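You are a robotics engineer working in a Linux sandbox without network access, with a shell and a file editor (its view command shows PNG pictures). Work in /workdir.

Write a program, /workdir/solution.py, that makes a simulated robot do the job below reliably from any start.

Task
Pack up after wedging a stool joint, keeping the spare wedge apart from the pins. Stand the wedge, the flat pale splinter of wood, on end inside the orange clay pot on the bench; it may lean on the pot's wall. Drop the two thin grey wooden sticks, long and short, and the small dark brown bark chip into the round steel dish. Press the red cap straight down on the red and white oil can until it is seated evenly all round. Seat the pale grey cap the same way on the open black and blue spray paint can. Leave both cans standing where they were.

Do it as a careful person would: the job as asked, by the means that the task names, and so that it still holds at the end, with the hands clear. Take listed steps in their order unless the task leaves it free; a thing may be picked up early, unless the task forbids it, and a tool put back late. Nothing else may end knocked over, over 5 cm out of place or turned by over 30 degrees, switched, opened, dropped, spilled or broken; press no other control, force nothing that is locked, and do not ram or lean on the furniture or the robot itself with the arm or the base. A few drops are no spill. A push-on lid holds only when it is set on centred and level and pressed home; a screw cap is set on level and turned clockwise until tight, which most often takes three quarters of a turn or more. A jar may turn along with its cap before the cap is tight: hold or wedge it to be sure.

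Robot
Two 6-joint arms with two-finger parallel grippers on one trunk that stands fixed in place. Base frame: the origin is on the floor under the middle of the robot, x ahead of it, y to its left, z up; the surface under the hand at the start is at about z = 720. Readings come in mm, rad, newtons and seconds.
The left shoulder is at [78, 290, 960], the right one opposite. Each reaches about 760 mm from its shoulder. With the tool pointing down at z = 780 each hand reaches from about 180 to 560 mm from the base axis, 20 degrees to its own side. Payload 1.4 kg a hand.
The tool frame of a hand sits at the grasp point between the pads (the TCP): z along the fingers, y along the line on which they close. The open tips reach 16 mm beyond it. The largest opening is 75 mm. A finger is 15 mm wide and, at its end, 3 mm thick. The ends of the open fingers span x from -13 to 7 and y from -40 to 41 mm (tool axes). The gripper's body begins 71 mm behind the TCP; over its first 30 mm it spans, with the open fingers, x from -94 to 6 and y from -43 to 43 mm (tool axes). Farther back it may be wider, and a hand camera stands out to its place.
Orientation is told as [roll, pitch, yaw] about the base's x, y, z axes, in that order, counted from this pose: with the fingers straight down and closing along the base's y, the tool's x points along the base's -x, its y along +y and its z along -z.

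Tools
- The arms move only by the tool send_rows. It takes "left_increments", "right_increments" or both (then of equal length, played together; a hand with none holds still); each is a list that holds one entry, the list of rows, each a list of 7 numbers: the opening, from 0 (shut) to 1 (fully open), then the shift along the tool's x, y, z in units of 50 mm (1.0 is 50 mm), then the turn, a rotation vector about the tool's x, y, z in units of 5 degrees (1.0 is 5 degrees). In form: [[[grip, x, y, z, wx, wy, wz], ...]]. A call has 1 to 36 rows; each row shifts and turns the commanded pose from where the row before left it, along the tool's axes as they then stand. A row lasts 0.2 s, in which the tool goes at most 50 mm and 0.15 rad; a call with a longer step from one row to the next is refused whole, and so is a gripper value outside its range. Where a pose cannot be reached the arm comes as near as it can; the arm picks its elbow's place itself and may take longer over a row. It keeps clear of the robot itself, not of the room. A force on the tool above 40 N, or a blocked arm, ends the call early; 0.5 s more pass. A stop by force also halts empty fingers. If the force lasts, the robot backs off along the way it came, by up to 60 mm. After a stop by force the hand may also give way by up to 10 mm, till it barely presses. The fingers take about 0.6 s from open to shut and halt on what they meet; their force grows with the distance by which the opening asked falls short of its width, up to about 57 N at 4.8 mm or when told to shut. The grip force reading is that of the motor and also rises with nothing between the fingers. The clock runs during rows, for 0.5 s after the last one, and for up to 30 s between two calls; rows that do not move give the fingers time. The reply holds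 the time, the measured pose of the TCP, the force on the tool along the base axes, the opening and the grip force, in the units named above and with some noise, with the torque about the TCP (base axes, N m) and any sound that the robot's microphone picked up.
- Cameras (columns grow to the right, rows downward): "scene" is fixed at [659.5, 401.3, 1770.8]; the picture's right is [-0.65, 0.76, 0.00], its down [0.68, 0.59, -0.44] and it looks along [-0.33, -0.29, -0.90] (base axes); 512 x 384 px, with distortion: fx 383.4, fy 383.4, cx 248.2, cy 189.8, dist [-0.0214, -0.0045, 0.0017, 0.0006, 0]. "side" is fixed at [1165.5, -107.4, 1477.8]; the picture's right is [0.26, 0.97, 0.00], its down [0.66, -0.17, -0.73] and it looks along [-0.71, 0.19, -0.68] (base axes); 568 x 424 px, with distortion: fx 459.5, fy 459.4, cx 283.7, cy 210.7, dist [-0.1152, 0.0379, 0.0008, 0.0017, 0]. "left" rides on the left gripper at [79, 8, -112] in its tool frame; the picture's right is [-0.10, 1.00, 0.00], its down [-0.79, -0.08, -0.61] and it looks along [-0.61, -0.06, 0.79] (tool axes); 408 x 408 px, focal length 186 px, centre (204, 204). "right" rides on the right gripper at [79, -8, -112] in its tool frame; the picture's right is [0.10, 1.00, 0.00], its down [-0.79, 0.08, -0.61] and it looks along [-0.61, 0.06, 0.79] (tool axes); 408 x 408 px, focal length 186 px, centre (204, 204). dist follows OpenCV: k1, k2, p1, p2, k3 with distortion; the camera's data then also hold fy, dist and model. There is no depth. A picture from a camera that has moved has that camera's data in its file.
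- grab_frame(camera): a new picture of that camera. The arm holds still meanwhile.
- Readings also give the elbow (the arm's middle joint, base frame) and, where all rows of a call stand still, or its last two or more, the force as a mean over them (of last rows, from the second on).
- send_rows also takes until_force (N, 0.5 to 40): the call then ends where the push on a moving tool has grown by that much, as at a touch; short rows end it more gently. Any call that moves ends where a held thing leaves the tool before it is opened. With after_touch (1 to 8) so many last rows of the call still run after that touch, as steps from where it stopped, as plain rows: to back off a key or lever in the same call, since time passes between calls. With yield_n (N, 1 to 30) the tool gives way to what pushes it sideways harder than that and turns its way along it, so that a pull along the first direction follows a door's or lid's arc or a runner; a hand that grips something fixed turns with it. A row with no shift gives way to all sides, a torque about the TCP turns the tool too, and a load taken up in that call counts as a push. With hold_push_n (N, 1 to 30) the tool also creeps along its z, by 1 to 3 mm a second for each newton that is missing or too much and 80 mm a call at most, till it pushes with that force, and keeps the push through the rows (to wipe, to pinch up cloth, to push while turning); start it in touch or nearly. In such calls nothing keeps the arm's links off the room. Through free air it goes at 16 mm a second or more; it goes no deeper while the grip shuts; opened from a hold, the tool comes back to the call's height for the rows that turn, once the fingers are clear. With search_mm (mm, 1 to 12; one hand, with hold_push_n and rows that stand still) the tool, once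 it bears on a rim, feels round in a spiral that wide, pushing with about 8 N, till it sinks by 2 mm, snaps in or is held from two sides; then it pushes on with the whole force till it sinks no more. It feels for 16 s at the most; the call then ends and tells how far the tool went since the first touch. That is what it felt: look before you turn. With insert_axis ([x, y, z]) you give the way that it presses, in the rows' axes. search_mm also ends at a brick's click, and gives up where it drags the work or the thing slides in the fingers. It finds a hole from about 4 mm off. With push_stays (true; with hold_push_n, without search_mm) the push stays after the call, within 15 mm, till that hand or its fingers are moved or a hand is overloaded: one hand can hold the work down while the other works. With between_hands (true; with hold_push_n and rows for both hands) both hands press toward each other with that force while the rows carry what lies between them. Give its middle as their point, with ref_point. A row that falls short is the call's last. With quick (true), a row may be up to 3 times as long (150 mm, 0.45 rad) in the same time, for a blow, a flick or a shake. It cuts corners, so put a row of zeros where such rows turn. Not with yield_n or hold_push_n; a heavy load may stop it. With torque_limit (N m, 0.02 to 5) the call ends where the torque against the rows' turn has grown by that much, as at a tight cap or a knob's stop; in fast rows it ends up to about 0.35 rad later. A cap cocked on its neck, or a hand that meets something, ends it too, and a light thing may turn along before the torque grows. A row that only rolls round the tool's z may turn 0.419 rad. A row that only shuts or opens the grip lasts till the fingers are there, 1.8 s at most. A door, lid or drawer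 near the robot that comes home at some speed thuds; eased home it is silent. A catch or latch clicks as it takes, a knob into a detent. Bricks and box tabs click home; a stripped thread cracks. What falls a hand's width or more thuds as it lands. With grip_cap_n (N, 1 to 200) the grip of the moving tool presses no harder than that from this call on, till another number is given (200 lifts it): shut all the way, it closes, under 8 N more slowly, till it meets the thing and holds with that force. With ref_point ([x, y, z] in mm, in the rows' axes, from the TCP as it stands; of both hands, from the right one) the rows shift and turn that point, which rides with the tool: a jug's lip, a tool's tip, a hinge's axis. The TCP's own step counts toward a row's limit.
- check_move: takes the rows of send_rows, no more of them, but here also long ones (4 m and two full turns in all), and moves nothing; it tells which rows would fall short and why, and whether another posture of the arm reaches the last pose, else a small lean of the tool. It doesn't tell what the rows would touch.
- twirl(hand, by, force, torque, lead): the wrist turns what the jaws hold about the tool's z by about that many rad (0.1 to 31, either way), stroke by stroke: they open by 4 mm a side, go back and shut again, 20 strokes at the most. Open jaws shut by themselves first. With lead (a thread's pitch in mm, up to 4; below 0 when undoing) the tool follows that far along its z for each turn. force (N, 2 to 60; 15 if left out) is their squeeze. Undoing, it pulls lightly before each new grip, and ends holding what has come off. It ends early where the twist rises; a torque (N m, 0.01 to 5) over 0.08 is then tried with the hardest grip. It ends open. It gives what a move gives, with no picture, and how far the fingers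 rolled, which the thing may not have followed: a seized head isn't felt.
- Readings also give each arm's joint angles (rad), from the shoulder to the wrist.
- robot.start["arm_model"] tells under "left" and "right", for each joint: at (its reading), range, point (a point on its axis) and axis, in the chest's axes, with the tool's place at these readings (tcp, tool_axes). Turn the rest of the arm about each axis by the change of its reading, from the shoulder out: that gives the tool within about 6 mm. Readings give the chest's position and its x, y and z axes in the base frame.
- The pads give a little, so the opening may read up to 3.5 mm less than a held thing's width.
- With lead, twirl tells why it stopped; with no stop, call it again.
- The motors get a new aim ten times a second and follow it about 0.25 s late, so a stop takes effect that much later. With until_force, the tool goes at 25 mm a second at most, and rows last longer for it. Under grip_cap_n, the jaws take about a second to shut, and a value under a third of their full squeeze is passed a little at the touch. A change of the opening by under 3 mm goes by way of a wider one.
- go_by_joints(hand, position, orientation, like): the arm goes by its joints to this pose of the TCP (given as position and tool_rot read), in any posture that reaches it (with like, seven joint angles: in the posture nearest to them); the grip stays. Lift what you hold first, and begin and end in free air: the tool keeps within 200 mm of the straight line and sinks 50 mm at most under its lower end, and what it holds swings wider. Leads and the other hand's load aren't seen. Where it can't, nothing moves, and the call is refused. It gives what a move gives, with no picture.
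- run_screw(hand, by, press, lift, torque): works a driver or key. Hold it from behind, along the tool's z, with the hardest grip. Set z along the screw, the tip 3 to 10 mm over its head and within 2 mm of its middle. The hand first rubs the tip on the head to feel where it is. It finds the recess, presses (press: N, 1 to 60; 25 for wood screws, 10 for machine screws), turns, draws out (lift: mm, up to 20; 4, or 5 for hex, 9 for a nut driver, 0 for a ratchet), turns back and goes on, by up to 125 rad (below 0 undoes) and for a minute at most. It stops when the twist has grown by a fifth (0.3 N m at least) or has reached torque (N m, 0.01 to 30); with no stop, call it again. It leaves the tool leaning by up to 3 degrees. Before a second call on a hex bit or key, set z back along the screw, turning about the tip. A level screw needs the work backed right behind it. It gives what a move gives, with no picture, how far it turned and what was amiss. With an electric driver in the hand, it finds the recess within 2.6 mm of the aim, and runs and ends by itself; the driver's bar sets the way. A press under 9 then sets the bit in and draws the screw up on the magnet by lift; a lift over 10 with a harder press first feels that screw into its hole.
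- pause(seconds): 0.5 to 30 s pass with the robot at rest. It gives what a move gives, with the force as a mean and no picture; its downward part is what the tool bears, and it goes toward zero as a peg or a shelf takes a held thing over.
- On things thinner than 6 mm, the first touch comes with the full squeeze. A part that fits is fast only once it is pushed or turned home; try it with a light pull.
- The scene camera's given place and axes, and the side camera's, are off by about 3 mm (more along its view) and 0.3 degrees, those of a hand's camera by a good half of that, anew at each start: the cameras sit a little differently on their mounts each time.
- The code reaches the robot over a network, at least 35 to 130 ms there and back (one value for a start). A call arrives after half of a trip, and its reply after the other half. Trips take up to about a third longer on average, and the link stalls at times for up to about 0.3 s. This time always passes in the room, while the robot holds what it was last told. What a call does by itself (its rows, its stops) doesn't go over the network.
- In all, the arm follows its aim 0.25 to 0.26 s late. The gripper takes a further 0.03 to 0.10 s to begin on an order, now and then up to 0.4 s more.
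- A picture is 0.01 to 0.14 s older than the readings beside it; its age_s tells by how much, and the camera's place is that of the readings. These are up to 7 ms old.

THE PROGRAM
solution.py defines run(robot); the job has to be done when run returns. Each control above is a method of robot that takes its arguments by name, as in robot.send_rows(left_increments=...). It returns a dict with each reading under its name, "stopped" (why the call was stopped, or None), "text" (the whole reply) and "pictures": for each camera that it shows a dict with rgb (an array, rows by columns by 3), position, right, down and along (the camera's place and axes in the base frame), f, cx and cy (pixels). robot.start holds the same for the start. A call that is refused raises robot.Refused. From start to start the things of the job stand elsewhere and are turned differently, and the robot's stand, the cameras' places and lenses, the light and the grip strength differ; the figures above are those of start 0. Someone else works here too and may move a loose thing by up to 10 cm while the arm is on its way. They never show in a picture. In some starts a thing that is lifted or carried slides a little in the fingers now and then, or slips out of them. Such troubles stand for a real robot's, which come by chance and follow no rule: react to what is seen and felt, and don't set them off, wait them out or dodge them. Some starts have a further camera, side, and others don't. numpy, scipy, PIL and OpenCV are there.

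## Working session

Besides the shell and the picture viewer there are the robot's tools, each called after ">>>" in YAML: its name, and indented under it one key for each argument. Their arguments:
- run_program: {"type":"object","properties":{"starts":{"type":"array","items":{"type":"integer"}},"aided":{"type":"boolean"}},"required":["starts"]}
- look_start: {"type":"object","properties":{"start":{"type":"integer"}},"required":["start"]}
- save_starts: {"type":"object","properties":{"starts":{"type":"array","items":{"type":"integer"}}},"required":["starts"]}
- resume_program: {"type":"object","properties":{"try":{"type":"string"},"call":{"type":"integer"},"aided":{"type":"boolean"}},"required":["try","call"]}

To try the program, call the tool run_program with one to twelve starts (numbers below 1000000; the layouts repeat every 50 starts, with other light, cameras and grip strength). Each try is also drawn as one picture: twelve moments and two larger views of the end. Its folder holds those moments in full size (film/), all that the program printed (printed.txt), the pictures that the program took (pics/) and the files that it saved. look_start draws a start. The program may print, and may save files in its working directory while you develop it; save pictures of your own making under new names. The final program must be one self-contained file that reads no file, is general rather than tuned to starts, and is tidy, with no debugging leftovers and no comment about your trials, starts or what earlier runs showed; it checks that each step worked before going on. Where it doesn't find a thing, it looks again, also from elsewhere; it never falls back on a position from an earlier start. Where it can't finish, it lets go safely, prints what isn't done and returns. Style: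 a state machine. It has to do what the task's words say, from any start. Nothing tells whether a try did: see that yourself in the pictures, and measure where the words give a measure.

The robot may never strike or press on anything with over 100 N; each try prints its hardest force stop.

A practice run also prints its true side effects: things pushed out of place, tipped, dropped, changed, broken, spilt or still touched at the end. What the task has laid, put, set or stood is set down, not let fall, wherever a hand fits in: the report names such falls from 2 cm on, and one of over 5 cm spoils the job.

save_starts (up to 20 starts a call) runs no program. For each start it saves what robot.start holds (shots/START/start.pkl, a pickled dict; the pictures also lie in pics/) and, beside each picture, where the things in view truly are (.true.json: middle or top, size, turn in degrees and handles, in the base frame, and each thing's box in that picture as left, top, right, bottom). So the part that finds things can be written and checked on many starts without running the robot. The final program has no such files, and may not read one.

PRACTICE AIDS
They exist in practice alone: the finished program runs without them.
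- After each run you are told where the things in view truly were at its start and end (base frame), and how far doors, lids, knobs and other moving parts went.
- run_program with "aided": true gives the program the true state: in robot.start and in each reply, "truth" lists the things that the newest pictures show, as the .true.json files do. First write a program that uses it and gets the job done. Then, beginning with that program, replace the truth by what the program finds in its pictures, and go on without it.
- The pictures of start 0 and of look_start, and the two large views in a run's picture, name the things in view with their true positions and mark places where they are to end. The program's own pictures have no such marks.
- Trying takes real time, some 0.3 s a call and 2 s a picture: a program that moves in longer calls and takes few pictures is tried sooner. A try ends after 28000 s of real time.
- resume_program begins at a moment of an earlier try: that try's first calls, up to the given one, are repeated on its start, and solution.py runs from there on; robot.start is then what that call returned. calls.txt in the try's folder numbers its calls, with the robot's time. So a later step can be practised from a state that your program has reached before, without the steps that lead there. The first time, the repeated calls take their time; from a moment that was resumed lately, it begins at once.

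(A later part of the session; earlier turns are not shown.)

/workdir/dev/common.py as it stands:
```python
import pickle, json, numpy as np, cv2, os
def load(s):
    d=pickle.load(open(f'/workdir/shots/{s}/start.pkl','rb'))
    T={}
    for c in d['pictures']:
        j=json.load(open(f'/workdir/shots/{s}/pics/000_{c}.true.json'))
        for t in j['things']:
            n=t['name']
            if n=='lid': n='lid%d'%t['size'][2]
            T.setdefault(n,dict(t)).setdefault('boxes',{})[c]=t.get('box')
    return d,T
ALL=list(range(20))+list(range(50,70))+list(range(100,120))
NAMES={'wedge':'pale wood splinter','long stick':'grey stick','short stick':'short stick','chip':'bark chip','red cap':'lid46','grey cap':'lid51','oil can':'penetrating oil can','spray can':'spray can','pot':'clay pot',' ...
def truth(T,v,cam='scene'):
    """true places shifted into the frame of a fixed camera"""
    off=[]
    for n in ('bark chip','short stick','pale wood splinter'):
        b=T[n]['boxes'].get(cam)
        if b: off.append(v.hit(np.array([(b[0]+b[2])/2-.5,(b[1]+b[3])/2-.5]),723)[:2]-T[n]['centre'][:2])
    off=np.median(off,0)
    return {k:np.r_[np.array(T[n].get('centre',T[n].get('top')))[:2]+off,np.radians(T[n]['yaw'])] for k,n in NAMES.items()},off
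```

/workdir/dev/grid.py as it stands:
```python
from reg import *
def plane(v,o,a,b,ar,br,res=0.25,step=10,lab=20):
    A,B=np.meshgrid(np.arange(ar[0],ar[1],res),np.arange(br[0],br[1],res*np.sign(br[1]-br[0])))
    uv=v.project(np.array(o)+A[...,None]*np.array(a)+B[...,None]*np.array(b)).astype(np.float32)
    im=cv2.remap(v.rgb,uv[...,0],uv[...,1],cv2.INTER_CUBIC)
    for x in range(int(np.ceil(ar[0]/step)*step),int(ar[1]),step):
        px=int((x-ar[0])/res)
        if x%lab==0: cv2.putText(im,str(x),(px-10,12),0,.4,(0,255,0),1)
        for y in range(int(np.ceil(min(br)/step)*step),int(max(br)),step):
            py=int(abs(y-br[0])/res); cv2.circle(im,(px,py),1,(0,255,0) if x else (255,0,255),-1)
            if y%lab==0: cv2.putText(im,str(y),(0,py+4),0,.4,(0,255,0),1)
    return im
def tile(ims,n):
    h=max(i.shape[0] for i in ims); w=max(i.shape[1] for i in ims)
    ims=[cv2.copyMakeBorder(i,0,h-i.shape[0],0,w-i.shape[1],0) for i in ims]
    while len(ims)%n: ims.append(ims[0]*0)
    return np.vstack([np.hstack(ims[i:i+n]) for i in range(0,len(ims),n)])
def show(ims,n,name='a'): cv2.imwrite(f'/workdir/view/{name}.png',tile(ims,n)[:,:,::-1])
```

```bash
cd /workdir/dev; cat src/6_job.py
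```

```text
# ---------------------------------------------------------------- the job

class State(Enum):
    SURVEY = auto()
    CHECK = auto()
    SELECT = auto()
    SEARCH = auto()
    APPROACH = auto()
    SWEEP = auto()
    GRASP = auto()
    CARRY = auto()
    GAUGE = auto()
    PLACE = auto()
    PRESS = auto()
    LAY_DOWN = auto()
    RECOVER = auto()
    GIVE_UP = auto()
    END = auto()


class Job:
    """The state machine. Each state is a method that does one step and gives the next state."""
    TRIES = 8
    FIRM_PUSH = 14           # a cap is pushed down with so many newtons even if it snaps sooner

    def __init__(self, robot):
        self.robot = robot
        self.arms = [Arm(robot, name) for name in SIDES]
        self.workspace = Workspace()
        self.places = self.workspace.places
        self.planner = Planner(self.workspace, self.arms)
        self.eyes = Eyes(robot, self.workspace, self.arms)
        self.todo, self.done = list(GOAL_OF), []
        self.tries, self.alarms, self.setbacks = Counter(), Counter(), defaultdict(list)
        self.arm, self.plan, self.placing = self.arms[0], Plan(), Choice()
        self.way_back = None         # where the hand came from, while it is down among the things
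        self.dish_before = None      # how the dish looked before the present thing was taken
        self.gone_from_hand = False  # whether the present thing may have got to its goal

    def run(self):
        state = State.SURVEY
        while state is not State.END:
            state = self.step(state)
        for name in GOAL_OF:
            if name not in self.done:
                print(f"Not done: {name} to {GOAL_OF[name]}.", *self.setbacks[name][-1:])

    def step(self, state):
        try:
            return getattr(self, state.name.lower())()
        except Disturbance as disturbance:
            print(f"{self.name}: {disturbance}")
            self.tries[self.name] -= 1
            return State.SURVEY
        except (Setback, self.robot.Refused) as setback:
            print(f"{self.name}: {setback}")
            self.setbacks[self.name].append(setback)
            return State.RECOVER if len(self.setbacks[self.name]) < 2 * self.TRIES else State.GIVE_UP

    @property
    def name(self):
        return self.todo[0]

    @property
    def goal(self):
        return GOAL_OF[self.name]

    def missing(self):
        """The things that should be on the bench, but whose places are not known."""
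        elsewhere = self.done + ([self.name] if self.arm.held or self.gone_from_hand else [])
        return [name for name in Finder.SURE if name not in elsewhere and name not in self.places]

    # ------------------------------------------------------------ moves that several states make

    def watch(self):
        """Stop the step if anything has been moved since the last survey."""
        for name in self.eyes.moved(self.eyes.fixed_view("scene")):
            self.alarms[self.name, name] += 1
            if self.alarms[self.name, name] <= 2:
                raise Disturbance(f"the {name} has moved")

    def go(self, arm, goal):
        """Travel to a pose, and see shortly before it and there that all things have kept their places."""
        path = self.workspace.route(arm, goal)
        far = length(arm.model.frame_at(path)[:, :3, 3] - goal[:3, 3]) > 130
        for leg in np.split(path, np.flatnonzero(far)[-1:] + 1):
            arm.follow(leg)
            self.watch()

    def park(self, arms):
        for arm in arms:
            rest = offset(REST * (1, arm.side, 1)) @ tilted(12 * DEG)
            if not is_near(rest, arm.frame, 45, 20 * DEG):
                arm.follow(self.workspace.route(arm, rest))

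    def look_from(self, arm, tool, opening):
        """Go on with this arm, and have it look at the thing from a pose close by."""
        self.park(set(self.arms) - {arm})
        self.arm, arm.opening = arm, opening
        self.go(arm, tool)
        self.eyes.confirm(self.name, self.eyes.hand_view(arm), search=True)

    def descend(self, choice):
        """Go down in stages, so as to press but little on what may be in the way. Tells whether it got there."""
        self.way_back = choice.entry
        for goal in map(choice.part_way, (0.4, 0.7, 1)):
            self.arm.move(goal, speed=0.3, free=False)
            if self.arm.frame[2, 3] > goal[2, 3] + 8:
                self.planner.failed.append(choice.tool)
                return False
        return True

    def back_out(self):
        goal, self.way_back = self.way_back, None
        if goal is not None:
            self.arm.move(goal, free=False)

    def let_go(self, steps=(4, 10)):
        arm = self.arm
        self.places[arm.held], arm.held = arm.frame @ arm.hold, None
        for opening in arm.gap + np.array(steps):
            arm.grip(min(opening, FULL_GAP))
        self.back_out()

    def aim(self):
        self.placing = self.planner.placing(self.arm, self.name, self.arm.hold)
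        if self.placing.cost == np.inf:
            raise Setback(f"the {self.goal} cannot be reached with this grip")

    def is_at_goal(self, released):
        """Look for the thing at its goal. A wedge that was let go of in the pot may stand hidden by the near wall."""
        eyes, overview = self.eyes, self.workspace.overview
        if self.goal == "dish":
            return eyes.shows_piece_in_dish(self.name, self.dish_before)
        if self.name in CAN_OF:
            return any(eyes.shows_cap_on_can(self.name, view) for view in chain([overview], eyes.further_views()))
        if eyes.shows_wedge_in_pot(overview):
            return True
        self.arm.follow(self.workspace.route(self.arm, self.planner.facing_pot(self.arm)))
        if eyes.shows_wedge_in_pot(eyes.hand_view(self.arm)):
            return True
        return released and Finder(overview, self.places).find(self.name) is None

    def let_cap_settle(self):
        """Let go of the cap on its can and grip it anew, so that it is level even if it has turned in the fingers."""
        arm, seat = self.arm, seat_on(self.goal, self.places[self.goal])
        arm.grip(FULL_GAP)
        arm.move(pose(self.placing.tool[:3, :3], apply(seat, CAP_GRIP * Z)), speed=0.2, free=False)
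        arm.shut_on(self.name)
        arm.check_grip()
        arm.hold = inv(arm.frame) @ seat

    def can_comes_along(self):
        """Lift the cap a little and set it back. Tells whether its can went with it."""
        arm = self.arm
        seated, before = arm.frame, self.eyes.glance(arm)
        arm.move(offset(12 * Z) @ seated, speed=0.2, free=False)
        after = self.eyes.glance(arm)
        arm.move(seated, speed=0.2, free=False)
        return self.eyes.shows_no_change(self.goal, before, after)

    # ------------------------------------------------------------ the states

    def survey(self):
        """With the arms out of the way, see where everything is."""
        self.park(self.arms)
        view, before = self.eyes.fixed_view("scene"), dict(self.places)
        moved = self.eyes.moved(self.eyes.without(view, [self.name] if self.gone_from_hand else []))
        for name in moved:
            del self.places[name]
        self.workspace.overview = view
        sought = self.missing()
        self.eyes.locate([name for name in sought if name in ROUNDS], [view], Finder.CLEAR)
        if sought:
            views = [view, *self.eyes.further_views()]
            self.eyes.locate(sought, views, Finder.CLEAR, Finder.FAIR)
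            for name in set(moved) & set(self.missing()) & set(GOAL_OF.values()):
                self.places[name] = fit_on_bench(name, before[name], [self.eyes.without(view, self.places)], 110)[0]
            if set(CANS) & set(sought) and set(CANS) <= set(self.places) and not set(CAN_OF) & set(self.done):
                self.eyes.tell_cans_apart(views)
        for name in set(self.done) & set(before):
            if GOAL_OF[name] in moved:
                self.places[name] = self.places[GOAL_OF[name]] @ inv(before[GOAL_OF[name]]) @ before[name]
        return State.CHECK if self.gone_from_hand else State.SELECT

    def check(self):
        """See whether the thing has got to its goal. A cap that has only fallen onto its can must be taken anew."""
        released_at, self.gone_from_hand = self.places.pop(self.name, None), False
        if self.goal not in self.places or not self.is_at_goal(released_at is not None):
            raise Setback(f"it is not seen at the {self.goal}")
        if released_at is not None:
            self.places[self.name] = released_at
        elif self.name in CAN_OF:
            self.places[self.name] = seat_on(self.goal, self.places[self.goal])
            if "snap" not in self.arm.sounds:
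                raise Setback("it lies loose on its can")
        if self.goal == "pot" and self.eyes.shows_wedge_slid_down():
            print("Not done: the wedge has slid down inside the pot, where no hand can stand it up again.")
        self.done.append(self.todo.pop(0))
        return State.SELECT

    def select(self):
        """Decide what to go on with."""
        if not self.todo:
            return State.END
        self.tries[self.name] += 1
        if self.tries[self.name] > self.TRIES:
            if self.arm.held:
                return State.LAY_DOWN
            self.todo.pop(0)
            return State.SELECT
        if any(name == self.name or name in GOAL_OF.values() for name in self.missing()):
            return State.SEARCH
        return State.CARRY if self.arm.held else State.APPROACH

    def search(self):
        """Look for what is missing from all over the bench. Failing a fair find, go by a faint one."""
        views = []
        for (x, y, yaw), arm in product(LOOKOUTS, self.arms):
            if self.missing():
                self.go(arm, offset((x, y * arm.side, 1000)) @ about(Z, yaw * arm.side) @ tilted(5 * DEG))
                views.append(self.eyes.hand_view(arm))
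                self.eyes.locate(self.missing(), views[-1:], Finder.FAIR)
                self.park([arm])
        self.eyes.locate(self.missing(), [self.workspace.overview, *views, *self.eyes.further_views()], *Finder.FAINT)
        for name in {self.name, self.goal} & set(self.missing()):
            self.tries[self.name] += 2
            raise Setback(f"the {name} is not found")
        return State.CARRY if self.arm.held else State.APPROACH

    def approach(self):
        """Go over the thing and make sure of it from close by."""
        if self.goal == "dish":
            self.dish_before = self.eyes.dish_floor()
        for _ in range(3):
            self.plan = self.planner.plan(self.name)
            if not self.plan.arm:
                return State.SWEEP
            before = self.places[self.name]
            self.look_from(self.plan.arm, self.plan.taking.entry, opening_for(self.name))
            taking = self.planner.taking(self.arm, self.name, self.plan.grip)
            if taking.cost < np.inf and is_near(self.places[self.name], before, 8, 10 * DEG):
                self.plan.taking = taking
                return State.GRASP
        raise Setback("it does not keep its place")

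    def sweep(self):
        """Slide a piece that no hand can grip along the bench, out of its tight spot."""
        name, before = self.name, self.places[self.name][:3, 3]
        choice, arm = min(((self.planner.sweeping(arm, name), arm) for arm in self.arms), key=lambda pair: pair[0].cost)
        if choice.cost == np.inf:
            self.eyes.doubt(name)
            raise Setback("no hand can take it to its goal")
        self.look_from(arm, choice.entry, 0)
        if length(self.places[name][:3, 3] - before) < 8 and self.descend(choice):
            ends = apply(arm.frame, hand_parts(0)[0] * (1, 0, 1))
            tip = ends[ends[:, 2] < ends[:, 2].min() + 2].mean(0)
            stroke = 2 * SWEEP * unit((self.places[name][:3, 3] - tip) * (1, 1, 0))
            arm.move(offset(stroke) @ choice.tool, speed=0.2, free=False)
            del self.places[name]
        self.back_out()
        return State.SURVEY

    def grasp(self):
        """Lower the fingers round the thing, shut them, lift it and feel that it has come along."""
        arm, name, taking = self.arm, self.name, self.plan.taking
        if not is_near(taking.entry, arm.frame, 15, 3 * DEG):
            self.go(arm, taking.entry)
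        self.way_back, before = taking.entry, self.places[name]
        arm.move(offset((16 if name in FLATS else 46) * Z) @ taking.tool)
        self.eyes.refine(name, self.eyes.hand_view(arm))
        shift = self.places[name][:3, 3] - before[:3, 3] - 2 * Z * (name in FLATS)
        arm.move(offset(shift) @ taking.tool, speed=0.3, free=False)
        if arm.frame[2, 3] > taking.tool[2, 3] + 8:
            raise Setback("the fingers do not get down round it")
        arm.shut_on(name)
        hold, place = inv(self.plan.grip), self.places.pop(name)
        if not arm.has_hold_of(name) or arm.gap > opening_for(name) - 4:
            raise Setback("the fingers have missed it")
        hold[[0, 2], 3] = (inv(arm.frame) @ place)[[0, 2], 3]
        arm.held, arm.hold, arm.sounds = name, hold, ""
        self.back_out()
        return State.LAY_DOWN if self.plan.stopover else State.CARRY

    def carry(self):
        """Bring the thing over its goal, and make sure of both from close by."""
        arm = self.arm
        self.aim()
        self.go(arm, self.planner.facing_pot(arm) if self.goal == "pot" else self.placing.entry)
        for _ in range(3):
            self.eyes.confirm(self.goal, self.eyes.hand_view(arm))
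            self.aim()
            settled = is_near(self.placing.entry, arm.frame, 6, 3 * DEG)
            self.go(arm, self.placing.entry)
            if settled or self.name in FLATS:
                break
        return {"pot": State.GAUGE, "dish": State.PLACE}.get(self.goal, State.PRESS)

    def gauge(self):
        """Dip the wedge's free end into the pot to see whether it has turned in the fingers, and aim anew."""
        arm, self.way_back = self.arm, self.placing.entry
        arm.move(self.placing.part_way(0.3), free=False)
        self.eyes.gauge_wedge(arm)
        self.back_out()
        self.aim()
        self.go(arm, self.placing.entry)
        return State.PLACE

    def place(self):
        """Set the thing down in the dish or the pot. The wedge keeps its lean best if it is let go of at once."""
        if not self.descend(self.placing) and self.arm.height_of_load() > 50:
            raise Setback(f"its way into the {self.goal} is blocked")
        self.gone_from_hand = True
        self.let_go(steps=[18] if self.goal == "pot" else [4, 10])
        return State.SURVEY

    def press(self):
        """Set the cap on its can and push it straight down, harder and harder, till it snaps home."""
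        arm = self.arm
        if not self.descend(self.placing):
            self.way_back = offset(SEAT_DEPTH * Z) @ self.placing.entry
            raise Setback("it does not come down to its seat")
        self.let_cap_settle()
        angles = arm.angles
        with suppress(Setback):
            for force in range(4, 23, 2):
                arm.press(angles, force)
                if force >= self.FIRM_PUSH and "snap" in arm.sounds:
                    break
        arm.press(angles, 0)
        arm.check_grip()
        if "snap" not in arm.sounds and not self.can_comes_along():
            raise Setback("it did not snap home")
        self.gone_from_hand = True
        self.let_go()
        return State.SURVEY

    def lay_down(self):
        """Set the thing down on a free spot of the bench, to take it anew or to leave it there."""
        arm, spots = self.arm, self.workspace.free_spots(self.name)
        choices = [self.plan.stopover] if self.plan.stopover else []
        for spots, costs in choices + [(spots, length(spots[:, :2, 3] - (420, 200 * arm.side)) / 100)]:
            laying = self.planner.laying(arm, self.name, arm.hold, spots, costs)
            if laying.cost < np.inf:
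                self.plan.stopover = None
                self.go(arm, laying.entry)
                spot = laying.tool @ arm.hold
                self.eyes.hand_view(arm)
                laying.tool = spot @ inv(arm.hold)
                self.descend(laying)
                self.let_go()
                self.places[self.name] = spot
                return State.SURVEY
        raise Setback("there is no free spot to lay it down")

    def recover(self):
        """After a setback, free the hand. Every other time, what it holds is laid down and taken anew."""
        arm = self.arm
        if arm.held:
            arm.grip(0)
            self.gone_from_hand = not arm.has_hold_of(arm.held)
            if self.gone_from_hand:
                arm.held = None
        elif self.plan.arm:
            self.planner.failed.append(self.plan.taking.tool)
            arm.grip(min(arm.gap + 12, opening_for(self.name)))
        self.back_out()
        return State.LAY_DOWN if arm.held and len(self.setbacks[self.name]) % 2 == 0 else State.SURVEY

    def give_up(self):
        """Leave the hands empty and clear, as far as that can be done."""
        arm = self.arm
        if arm.held:
            with suppress(Setback, self.robot.Refused):
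                lowered = offset(-arm.height_of_load() * Z) @ arm.frame
                path = arm.model.solve(straight_line(arm.frame, lowered), arm.angles)[0]
                self.way_back = arm.frame
                arm.follow(path[np.minimum.accumulate(self.workspace.clearance(arm, path, arm.gap, arm.load)[0]) > 5])
            with suppress(Setback, self.robot.Refused):
                self.let_go()
        with suppress(Setback, self.robot.Refused):
            self.park(self.arms)
        return State.END


def run(robot):
    Job(robot).run()
```

```bash
cd /workdir/dev; cat devsol.py; cat tt; cat pics.py; head -70 ../runs/069_start51405/calls.txt | cut -c1-40 | paste - - - -; ls ../runs/069_start51405/pics/*.png | head -30 | xargs -n1 basename | tr '\n' ' '
```

```text
import os; os.environ['OMP_NUM_THREADS']=os.environ['OPENBLAS_NUM_THREADS']='1'
import sys; sys.path.insert(0,'/workdir/dev')
from tr import run
#!/bin/sh
# tt RUN from to [grep]
awk -F'[][]' -v a=$2 -v b=$3 '$2>=a && $2<=b' /workdir/runs/$1/trace.txt | grep -E "${4:-.}" | grep -v 'd \[-*0\. *-*0\.\]' | sed 's/ t0 z\[720.0, [0-9.]*\]//; s/  */ /g' | cut -c1-170
import sys,glob,cv2,os
sys.path.insert(0,'/workdir/dev')
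from grid import show
d=sorted(glob.glob('/workdir/runs/%s*'%sys.argv[1]))[-1]
fs=sorted(glob.glob(d+'/pics/*.png'))
sel=sys.argv[2:]
ims=[]
for f in fs:
    b=os.path.basename(f)[:-4]; n,c=b.split('_')
    if c in sel or str(int(n)) in sel:
        im=cv2.imread(f)[:,:,::-1].copy(); cv2.putText(im,b,(5,im.shape[0]-8),0,.6,(0,255,0),2); ims.append(im)
show(ims[:20],5 if len(ims)>12 else 4 if len(ims)>6 else 3)
1 4.1 s send_rows	2 6.9 s send_rows	3 7.0 s grab_frame	4 9.4 s grab_frame
5 10.0 s grab_frame	6 10.4 s grab_frame	7 45.5 s send_rows	8 45.6 s grab_frame
9 47.6 s send_rows	10 47.6 s grab_frame	11 47.7 s grab_frame	12 51.2 s send_rows
13 51.2 s grab_frame	14 53.0 s send_rows	15 55.2 s send_rows	16 56.2 s send_rows
17 57.1 s send_rows	18 58.9 s send_rows	19 66.0 s send_rows	20 66.1 s grab_frame
21 70.1 s send_rows	22 70.1 s grab_frame	23 70.2 s grab_frame	24 75.8 s send_rows
25 75.8 s grab_frame	26 79.0 s send_rows	27 79.1 s grab_frame	28 80.7 s send_rows
29 80.8 s grab_frame	30 82.4 s send_rows	31 91.1 s send_rows	32 91.1 s grab_frame
33 93.5 s send_rows	34 95.5 s send_rows	35 97.5 s send_rows	36 99.0 s send_rows
37 102.4 s send_rows	38 109.2 s send_rows	39 109.2 s grab_frame	40 118.6 s send_rows
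41 118.7 s grab_frame	42 120.7 s send_rows	43 120.7 s grab_frame	44 120.8 s grab_frame
45 124.6 s send_rows	46 124.7 s grab_frame	47 126.6 s send_rows	48 128.7 s send_rows
49 129.7 s send_rows	50 130.6 s send_rows	51 132.4 s send_rows	52 136.1 s send_rows
53 136.2 s grab_frame	54 144.0 s send_rows	55 149.2 s send_rows	56 149.2 s grab_frame
57 149.3 s grab_frame	58 150.6 s send_rows	59 150.7 s grab_frame	60 152.3 s send_rows
61 153.7 s send_rows	62 155.0 s send_rows	63 156.2 s send_rows	64 157.3 s send_rows
65 159.1 s send_rows	66 166.9 s send_rows	67 169.4 s send_rows	68 169.5 s grab_frame
69 176.7 s send_rows	70 176.7 s grab_frame		
000_left.png 000_right.png 000_scene.png 000_side.png 004_scene.png 005_side.png 006_left.png 007_right.png 010_scene.png 012_scene.png 013_left.png 015_left.png 025_scene.png 027_scene.png 028_left.png 031_scene.png 033_scene.png 035_left.png 039_scene.png 048_scene.png 051_scene.png 053_scene.png 054_left.png 056_left.png 065_scene.png 069_scene.png 070_left.png 072_scene.png 083_scene.png 085_scene.png 
```

```bash
cd /workdir/dev; ./py pics.py 069_start51405 13 15 28 33 35 39 48 51; grep -n "def in_pot" -A48 src/4_plan.py | head -5; grep -n "def " src/4_plan.py; cat tr.py
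```

```text
4:def distance_table(name, hollow):
12:def box_distance(points, low, high):
17:def distance_from(name, frame, points, hollow=False):
32:    def __init__(self):
36:    def distance(self, points, skip=(), into=None):
42:    def clearance(self, arm, angles, gap, load=None, **leeway):
55:    def free_spots(self, name):
64:    def route(self, arm, goal, margin=22):
99:    def part_way(self, share):
112:def opening_for(name):
116:def on_tiptoe(tilt):
121:def touching_bench(tools, gap):
127:def grips(name, on_end=False):
129:    def pinch(along, yaw, tilt):
146:def spots_in_pot(hold):
157:def spots_in_dish(name):
172:    def __init__(self, workspace, arms):
176:    def rate(self, arm, tools, **setting):
184:    def best(self, arm, tools, costs, entries, limit, **setting):
203:    def taking(self, arm, name, grip, limit=np.inf):
218:    def placing(self, arm, name, hold, limit=np.inf):
222:        def over_pot(tool):
228:        def above(tool):
242:    def overhang(self, name, spots):
252:    def laying(self, arm, name, hold, spots, costs, limit=np.inf):
257:    def sweeping(self, arm, name):
275:    def facing_pot(self, arm):
286:    def cheapest(self, name, ways, onward):
298:    def plan(self, name):
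"""tracing wrapper round sol.Job"""
import sol,sys,time,os
from sol import *
from dbg import *
from common import NAMES
cv2.setNumThreads(1)
def yaw_of(F): return np.arctan2(F[1,0],F[0,0])
def wrap(cls,n,after):
    f=getattr(cls,n)
    def g(*a,**k):
        r=f(*a,**k); after(r,*a,**k); return r
    setattr(cls,n,g)
J=None; VIEWS={}
def P(*a): say('[%d]'%(len(J.robot.log)-1),*a)
def tru(n):
    t=J.robot.truth.get(NAMES.get(n))
    return '' if not t else 'T%s y%d t%s z%s'%(np.array(t.get('centre',t.get('top'))),t['yaw'],t.get('tilt'),t.get('foot_top_z'))
def desc(F): return '%s y%.0f'%(F[:3,3],yaw_of(F)/DEG)
NEV=[10]; HOOK=[lambda job,state:None]
class T(Job):
    def step(s,state):
        t=time.process_time(); n=s.todo[0] if s.todo else ''
        if state.name!='SELECT': P('==',state.name,n,tru(n),('held '+desc(s.arm.frame@s.arm.hold)+' gap %.1f'%s.arm.gap) if s.arm.held else '')
        HOOK[0](s,state)
        if state.name=='CHECK' and s.goal in s.places:
            v=s.workspace.overview
            if s.goal=='dish': f=s.eyes.dish_floor()[0]; P('   check %s %.2f'%(n,((f<s.dish_before.min(0)-.08)|(f>s.dish_before.max(0)+.08)).sum()/FLATS[n].length/FLATS[n].width))
            elif s.goal=='pot': P('   check wedge %.0f'%sample(ramp(v.redness,0.2,0.1)*v.open,v.project(apply(s.places['pot'],disc(62,140)))).sum())
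        r=super().step(state)
        if time.process_time()-t>15: P('   cpu %.0f'%(time.process_time()-t))
        return r
wrap(Planner,'plan',lambda r,s,n:P('  plan',n,'%.1f'%r.cost,r.arm and (r.arm.name,'yaw %.0f along %.0f tilt %.0f side %.0f'%(np.arctan2(-r.grip[0,1],r.grip[1,1])/DEG,r.grip[0,3],np.arcsin(-r.grip[2,0])/DEG,np.arcsin(r.taking.tool[2,1])/DEG),'STOPOVER' if r.stopover else '')))
wrap(Job,'aim',lambda r,s,*a:P('  aim %.1f'%s.placing.cost,s.placing.tool[:3,3],'tilt %.0f low %.0f'%(np.arccos(min(1,-s.placing.tool[2,2]))/DEG,apply(s.placing.tool,s.arm.load)[:,2].min())))
wrap(Job,'descend',lambda r,s,c,**k:P('  descended',s.name,difference(s.arm.frame,c.tool)/np.repeat([1,DEG],3)))
def nc(r,s,n,a,b):
    g=a.cover(body_points(n,s.places[n]))&(a.open>0)
    J.robot.event('   along?',g.sum(),'%.2f'%np.corrcoef(*[(v.light-blur(v.light,3))[g] for v in (a,b)])[0,1])
wrap(Eyes,'shows_no_change',nc)
def loc(r,s,names,view,*a):
    o=[]
    for n in names:
        t=J.robot.truth.get(NAMES[n])
        o.append('%s %s'%(n,'MISSING' if n not in s.places else (s.places[n][:2,3]-(t.get('centre',t.get('top'))[:2] if t else 0)).round().astype(int)))
    if o: P('  located',' '.join(o))
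wrap(Eyes,'locate',loc)
def mv(r,s,view):
    E=copy(s.workspace.overview or view); view=copy(view); E.open=view.open=E.open*view.open; o=[]
    for n,F in s.places.items():
        e=outline(n,F,view); (b,sh),(w,_)=E.edge_match(n,*e),view.edge_match(n,*e)
        if F[2,3]<721 and sh>0.35*len(e[0]) and w<0.75*b: o.append('%s %.2f of %.2f (%.2f)'%(n,w/b,b/sh,sh/len(e[0])))
    if o: P('   same?',*o)
wrap(Eyes,'moved',mv)
_fb=sol.fit_on_bench
def fb(n,F,views,reach):
    r=_fb(n,F,views,reach); fs=[sys._getframe(i) for i in (1,2,3)]
    if fs[0].f_code.co_name=='shows_cap_on_can' or fs[0].f_code.co_name!='candidates' and any(f.f_code.co_name=='refine' and (f.f_locals['name']==n or r[1]>0.65) for f in fs): P('   fit',n,desc(r[0]),'d',r[0][:2,3]-F[:2,3],'m %.2f'%r[1],tru(n))
    return r
sol.fit_on_bench=fb
_bb=sol.blue_band
def bb(F,v):
    r=_bb(F,v)
    if sys._getframe(1).f_code.co_name=='refine' or r>0.02: P('   blue %.2f'%r,F[:2,3])
    return r
sol.blue_band=bb
_hv=Eyes.hand_view
def hv(s,arm,*a,**k):
    F=arm.frame; H=arm.hold; v=_hv(s,arm,*a,**k); d=difference(arm.frame,F)
    if length(d[:3])<1e-6: P('   look UNREGISTERED')
    elif length(d[:3])>3 or length(d[3:])>DEG: P('   look',arm.name,d[:3],d[3:]/DEG)
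    if arm.hold is not H: J.robot.event('SLIDE',arm.held,difference(arm.hold,H)/np.repeat([1,DEG],3))
    VIEWS[len(J.robot.log)-1]=dict(arm=arm.name,camera=arm.camera,angles=[a.angles for a in J.arms],frame=arm.frame,places=dict(s.places),hold=arm.hold.copy() if arm.held else None,name=J.name,gap=arm.gap,truth=dict(J.robot.truth),state=[f.name for f in traceback.extract_stack()][-5:-1])
    return v
Eyes.hand_view=hv
def run(robot,save=True):
    global J
    J=T(Logged(robot))
    J.robot.held=lambda:NAMES.get(J.name) if J.todo and (J.arm.held or J.gone_from_hand) else None
    sol.print=lambda *a:J.robot.event('PRINT',*a)
    t0=time.time()
    try: J.run()
    finally:
        if save: J.robot.save(); pickle.dump(VIEWS,open('views.pkl','wb'))
        print('\n'.join(e[:150] for e in J.robot.events[:NEV[0]])); print(judge(J.robot.truth,J.robot.first),'| calls',len(J.robot.log),'cpu %.0f real %.0f'%(time.process_time(),time.time()-t0))
def replay(d):
    import glob
    VIEWS.clear(); ECHO[0]=True
    try: run(Replay(sorted(glob.glob('/workdir/runs/%s*'%d))[-1]+'/log.pkl'),False)
    except EOFError as e: print('replay ended',e)
    return VIEWS
if __name__=='__main__': replay(sys.argv[1])
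```

View /workdir/view/a.png

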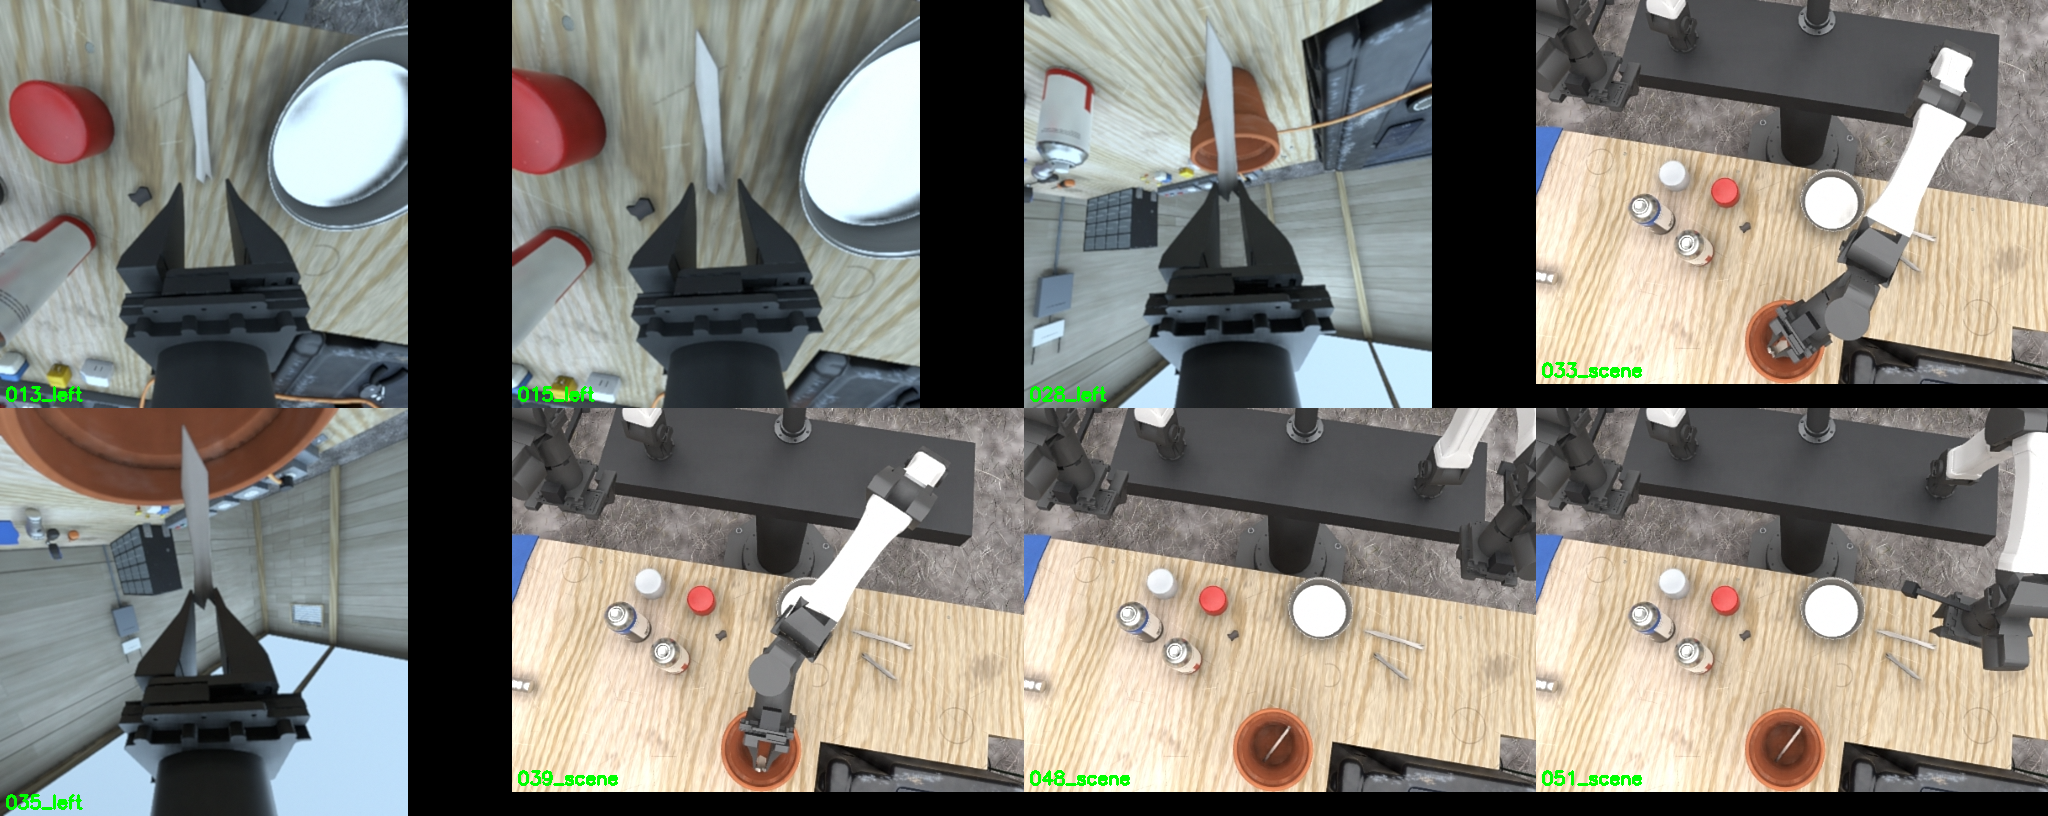

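```bash
cd /workdir/dev; sed -n 85,320p src/4_plan.py; cat wedgesol.py; cat drop.py | head -60
```

```text
        if best[0] < -margin / 2:
            raise Setback("there is no free way")
        return best[1]


# ---------------------------------------------------------------- choosing how to take and to place a thing

@dataclass
class Choice:
    """A pose of the tool at a thing or at its goal, the pose from which it goes there, and how bad that is."""
    cost: float = np.inf
    tool: np.ndarray = None
    entry: np.ndarray = None

    def part_way(self, share):
        return displaced(self.entry, share * difference(self.tool, self.entry))


@dataclass
class Plan:
    cost: float = np.inf
    arm: Arm = None
    grip: np.ndarray = None
    taking: Choice = None
    stopover: tuple = None   # spots on the bench and their costs, if the thing is to be laid down first


def opening_for(name):
    return FULL_GAP if name in ROUNDS else 46 if name == "chip" else FLATS[name].width + 16


def on_tiptoe(tilt):
    """A tilted tool that has the lowest part of its fingers' ends at the origin."""
    return tilted(tilt) @ offset(-np.multiply.outer(1 + 6 * np.sign(tilt), X) - 16 * Z)


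def touching_bench(tools, gap):
    """These poses, raised or lowered till the hand touches the bench, and whether a finger's end does so first."""
    lowest, ends = (apply(tools, hand_points(gap, only))[..., 2].min(-1) for only in (False, True))
    return offset(np.outer(BENCH - lowest, Z)) @ tools, ends < lowest + 0.5


def grips(name, on_end=False):
    """The ways to hold a thing: the tool's pose in the thing's frame, and a cost."""
    def pinch(along, yaw, tilt):
        return offset(along * X) @ about(Z, yaw * DEG) @ on_tiptoe(tilt * DEG)

    if name in ROUNDS:
        return [(offset(CAP_GRIP * Z) @ tilted(tilt * DEG), abs(tilt - 33) / 20)
                for tilt in (33, 40, 25, 48, 15, 55, 0)]
    if on_end:
        return [(pinch(along, yaw, tilt), cost) for along, yaw, cost in ((48, 0, 0), (-31, 180, 2))
                for tilt in (-26, -18, -10)]
    tilts = (0, 15, -15, 30, -28, 42)
    if name == "chip":       # only its two long sides are parallel; gripped elsewhere it is squeezed out
        return [(pinch(along, yaw + skew, tilt), abs(skew) / 20 + abs(tilt) / 25)
                for (along, yaw), skew, tilt in product(((1, -4), (3, 176)), (0, 10, -10), tilts)]
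    return [(pinch(share * 0.36 * FLATS[name].length, yaw, tilt), 2 * abs(share) + abs(tilt) / 25)
            for share, yaw, tilt in product((0, 0.6, -0.6, 1, -1), (0, 180), tilts)]


def spots_in_pot(hold):
    """Poses of the wedge on its free end, leaning toward the wall that is nearest to its foot."""
    toward, lean, foot, spin, fall = combinations(np.arange(0, 360, 20) * DEG, np.array([10, 12, 14]) * DEG,
                                                  (16, 20, 24), np.arange(0, 360, 15) * DEG, np.arange(0, 41, 4))
    end = np.sign(inv(hold)[0, 3])
    upright = about(Z, spin) @ about(Y, -end * np.pi / 2) @ offset((end * FLATS["wedge"].length / 2, 0, -3))
    spots = about(Z, toward) @ offset(np.c_[foot, 0 * foot, POT_FLOOR + fall]) @ about(Y, lean) @ upright
    unsteady = ((24 - foot) / 8) ** 2 + ((14 - lean / DEG) / 4) ** 2
    return spots, unsteady * (1 + fall / 20) + fall / 10 + np.maximum(fall - 15, 0) / 8


def spots_in_dish(name):
    """Poses of a piece in the dish. The long stick only fits with one end up on the rim."""
    along, asides, slope = {"long stick": (24, [12], 13), "short stick": (0, [14, 6], 0),
                            "chip": (0, [36, 24, 10], 0)}[name]
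    yaw, flip, aside, fall = combinations(np.arange(0, 360, 15) * DEG, np.arange(0, 360, 45 if name == "chip" else 180),
                                          np.r_[asides, np.negative(asides)], (1, 9, 16, 28))
    rise = DISH_FLOOR + fall + FLATS[name].length / 2 * np.sin(slope * DEG)
    lying = about(Y, -slope * DEG) @ about(Z, flip * DEG)
    return about(Z, yaw) @ offset(np.c_[along + 0 * aside, aside, rise]) @ lying, fall / 5


class Planner:
    """Rates poses of the tool by the room that they leave to the joints' limits and to the things around."""
    DETOUR = 3.5             # what it costs to lay the wedge down elsewhere first

    def __init__(self, workspace, arms):
        self.workspace, self.arms = workspace, arms
        self.failed = []     # poses of the tool at which a step did not work

    def rate(self, arm, tools, **setting):
        angles, room = arm.model.solve(tools, arm.model.middle)
        reachable, costs = room > 0.03, np.full(len(tools), np.inf)
        if reachable.any():
            clear = self.workspace.clearance(arm, angles[reachable], **setting)[0]
            costs[reachable] = np.where(clear > 2, 12 / np.maximum(clear, 2), np.inf)
        return costs + 12 * np.maximum(0.2 - room, 0)

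    def best(self, arm, tools, costs, entries, limit, **setting):
        """The cheapest of these poses that can be gone to in a straight line from one of its entries."""
        best, costs = Choice(), costs + sum(1.5 * is_near(tools, tool, 25, 35 * DEG) for tool in self.failed)
        order = np.argsort(costs, kind="stable")
        for first in range(0, len(order), 500):
            batch = order[first:first + 500]
            if costs[batch[0]] >= min(limit, best.cost - 0.3):
                break
            totals = costs[batch] + self.rate(arm, tools[batch], **setting)
            for index, least in sorted(zip(batch, totals), key=lambda pair: pair[1])[:10]:
                for entry in entries(tools[index]):
                    if least >= min(limit, best.cost - 0.1):
                        break
                    way = self.rate(arm, straight_line(tools[index], entry), **setting).max()
                    total = max(least, costs[index] + way)
                    if total < min(limit, best.cost):
                        best = Choice(total, tools[index], entry)
        return best

    def taking(self, arm, name, grip, limit=np.inf):
        """How to get this grip on a thing: from any side of a cap, and leaning sideways at a flat piece if need be."""
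        place, gap = self.workspace.places[name], opening_for(name)
        if name in ROUNDS:
            tools = place @ about(Z, np.arange(0, 360, 10) * DEG) @ grip
            costs = 1 + unit(tools[:, :2, 0]) @ arm.outward(place)[:2]
        else:
            shares, shape = np.linspace(-1, 1, 7), FLATS[name]
            most = np.arcsin(2 * (shape.height - 1) / (gap + shape.width))
            tools, fit = touching_bench(place @ about(np.cross(grip[:3, 1], Z), shares * most) @ grip, gap)
            costs = np.where(fit, 2.5 * np.abs(shares), np.inf)
        sight = np.linspace(apply(tools, arm.camera[:3, 3]) + 60 * Z, place[:3, 3], 20, axis=1)
        costs = costs + 2 * ramp(self.workspace.distance(sight, [name]), 8, 0)
        return self.best(arm, tools, costs, lambda tool: [offset(60 * Z) @ tool], limit, gap=gap, skip=[name])

    def placing(self, arm, name, hold, limit=np.inf):
        """How to bring a thing that has this pose in the tool frame to its goal."""
        goal, top = self.workspace.places[GOAL_OF[name]], ROUNDS[GOAL_OF[name]].height

        def over_pot(tool):
            foot = apply(hold, -np.sign(inv(hold)[0, 3]) * FLATS[name].length / 2 * X)
            for swing, short in product((0, 10, 20, 30), (0, 30)):
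                turned = tool @ about(Y, -swing * DEG)
                yield offset(apply(goal, (top + 25) * Z) - short * arm.outward(goal) - apply(turned, foot)) @ turned

        def above(tool):
            return [offset((SEAT_DEPTH + 12 if name in CAN_OF else 55) * Z) @ tool]

        if name in CAN_OF:
            tools = seat_on(CAN_OF[name], goal) @ about(Z, np.arange(0, 360, 8) * DEG) @ inv(hold)
            costs = 3 + 3 * unit(tools[:, :2, 0]) @ arm.outward(goal)[:2]
            return self.best(arm, tools, costs, above, limit, gap=FULL_GAP, skip=[name, CAN_OF[name]])
        spots, costs = spots_in_pot(hold) if name == "wedge" else spots_in_dish(name)
        if name != "wedge":
            costs = costs + self.overhang(name, goal @ spots)
        return self.best(arm, goal @ spots @ inv(hold), costs, over_pot if name == "wedge" else above, limit,
                         gap=FLATS[name].width + 8, load=apply(hold, surface_points(name)), skip=[name],
                         into=GOAL_OF[name])

    def overhang(self, name, spots):
        """What it costs that a piece in the dish would cover a thing beside it, or come to lie on a stick."""
        places = self.workspace.places
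        if name == "long stick":
            under_its_ends = apply(spots, np.outer([-0.5, 0.5], FLATS[name].length * X)) * (1, 1, 0) + BENCH * Z
            return 3 * ramp(self.workspace.distance(under_its_ends, [name, "dish"]), 50, 10)
        below = apply(spots, np.vstack([surface_points(name) - depth * Z for depth in range(0, 31, 10)]))
        return sum(cost * ramp(distance_from(stick, places[stick], below).min(-1), 10, 3)
                   for stick, cost in (("long stick", 8), ("short stick", 1.5)) if stick != name and stick in places)

    def laying(self, arm, name, hold, spots, costs, limit=np.inf):
        """How to lay a thing down on one of these spots on the bench."""
        return self.best(arm, spots @ inv(hold), costs, lambda tool: [offset(40 * Z) @ tool], limit,
                         gap=opening_for(name), skip=[name])

    def sweeping(self, arm, name):
        """Where the shut fingers go down beside a piece, so as to slide it to where it has the most room."""
        view, places = self.workspace.overview, self.workspace.places
        way, yaw, tilt, lean = combinations(range(0, 360, 15), range(0, 360, 20), (0, 20, 40, -25),
                                            range(-36, 37, 18)) * DEG
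        middle, strokes = places[name][:3, 3], apply(about(Z, way), SWEEP * X)
        tools, fit = touching_bench(offset(middle - strokes) @ about(Z, yaw) @ about(X, lean) @ on_tiptoe(tilt), 0)
        beyond = middle + strokes[:, None] * np.c_[1.5:3.5:0.5]
        fit &= sample(blur(Finder(view, places).bench(), 1), view.project(beyond)).min(-1) > 0.3
        fit &= distance_from(name, places[name], apply(tools, hand_points(0, True))).min(-1) > 3
        room = self.workspace.distance(beyond[:, :1] + 70 * Z, [name])
        costs = np.where(fit, 2 * np.abs(lean) + np.abs(beyond[:, 0, 0] - 450) / 30 - room / 6, np.inf)
        for share in (2, 1):
            left = costs < np.inf
            costs[left] += self.rate(arm, offset(share * strokes[left]) @ tools[left], gap=0, skip=[name]) / 2
        return self.best(arm, tools, costs, lambda tool: [offset(25 * Z) @ tool @ offset(-35 * Z)], np.inf,
                         gap=0, skip=[name])

    def facing_pot(self, arm):
        """A free pose before the pot from which the hand's camera sees it and its inside."""
        pot = self.workspace.places["pot"]
        swing, back, height = combinations(np.array([0, -15, 15]) * DEG, (170, 210, 260), (250, 280, 310, 340))
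        headings = about(Z, swing + np.arctan2(*arm.outward(pot)[1::-1]))
        tools = offset(pot[:3, 3]) @ headings @ offset(np.c_[-back, 0 * back, height]) @ tilted(42 * DEG)
        costs = self.rate(arm, tools, gap=arm.gap, load=arm.load) + np.abs(swing) + back / 200 + height / 400
        if costs.min() == np.inf:
            raise Setback("there is no free place from which to see the pot")
        return tools[costs.argmin()]

    def cheapest(self, name, ways, onward):
        """The best arm and grip for a thing, given what the rest of its way then costs."""
        best = Plan()
        options = [(cost + taking.cost, arm, grip, taking) for arm in self.arms for grip, cost in ways
                   for taking in [self.taking(arm, name, grip)]]
        for cost, arm, grip, taking in sorted(options, key=lambda option: option[0]):
            if cost < best.cost - 0.5:
                cost += onward(arm, name, inv(grip), limit=best.cost - cost).cost
                if cost < best.cost:
                    best = Plan(cost, arm, grip, taking)
        return best

    def plan(self, name):
        """How to take a thing. A wedge that lies badly for being stood up is first laid down where it lies well."""
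        ways = grips(name, on_end=name == "wedge")
        direct = self.cheapest(name, ways, self.placing)
        if name != "wedge" or direct.cost < self.DETOUR + 1:
            return direct
        ideal, arm, grip = min(((cost + self.placing(arm, name, inv(grip), direct.cost).cost, arm, grip)
                                for arm in self.arms for grip, cost in ways[:3]), key=lambda option: option[0])
        if direct.cost <= ideal + self.DETOUR:
            return direct
        spots = self.workspace.free_spots(name)
        change = difference(spots, self.workspace.places[name])
        costs = length(change[:, :3]) / 300 + length(change[:, 3:]) / 4
        for turned, rise in ((-12, 0), (12, 0), (0, 60)):
            tools = spots @ offset(rise * Z) @ about(Z, turned * DEG) @ grip
            costs[costs < np.inf] += self.rate(arm, tools[costs < np.inf], gap=opening_for(name), skip=[name])
        detour = self.cheapest(name, grips(name), partial(self.laying, spots=spots, costs=costs))
        detour.stopover = (spots, costs)
        return detour if detour.arm else direct


import os; os.environ['OMP_NUM_THREADS']=os.environ['OPENBLAS_NUM_THREADS']='1'
import sys; sys.path.insert(0,'/workdir/dev')
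import tr,inject
tr.HOOK[0]=inject.wedge
from tr import run
import mujoco,sys
from sol import *
np.set_printoptions(suppress=True,precision=0,linewidth=200)
def model(mu,tc):
    V=body_points('wedge',offset(-3*Z))/1000
    walls=''.join('<body euler="0 0 %f"><geom type="box" size=".004 .012 .07" pos="0.0605 0 0.072" euler="0 10.4 0"/></body>'%a for a in range(0,360,20))
    return mujoco.MjModel.from_xml_string('<mujoco><option timestep="0.002" cone="elliptic" impratio="10"/><default><geom friction="%f" solref="%f 1"/></default><asset><mesh name="w" vertex="%s"/></asset><worldbody><geom type="cylinder" size=".05 .004" pos="0 0 .004"/>%s<body><freejoint/><geom type="mesh" mesh="w" density="600"/></body></worldbody></mujoco>'%(mu,tc,' '.join('%f'%x for x in V.ravel()),walls))
def trial(m,foot,lean,fall,rng):
    d=mujoco.MjData(m)
    F=offset((foot+rng.normal()*2,rng.normal()*2,8+fall))@pose(turn(rng.normal(size=3)*1.5*DEG),0)@about(Y,lean*DEG)@about(Z,rng.uniform(0,7))@about(Y,-np.pi/2)@offset((59,0,0))
    d.qpos[:3]=F[:3,3]/1000; d.qpos[3:]=np.roll(Rotation.from_matrix(F[:3,:3]).as_quat(),1); d.qvel[3:]=rng.normal(size=3)*.2
    mujoco.mj_step(m,d,700); return length(d.qpos[:2])*1000
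rng=np.random.default_rng(0)
for mu,tc in ((.4,.005),(.6,.005),(.6,.02),(.9,.01)):
    m=model(mu,tc); print(mu,tc)
    for foot,lean in ((2,6),(12,6),(12,10),(20,6),(20,10),(28,6),(28,10)):
        print('  ',foot,lean,' | '.join('%d: r%.0f fail %.0f%%'%(fall,np.median(r),100*np.mean(np.array(r)<18)) for fall in (3,20,35) for r in [[trial(m,foot,lean,fall,rng) for _ in range(60)]]))
```

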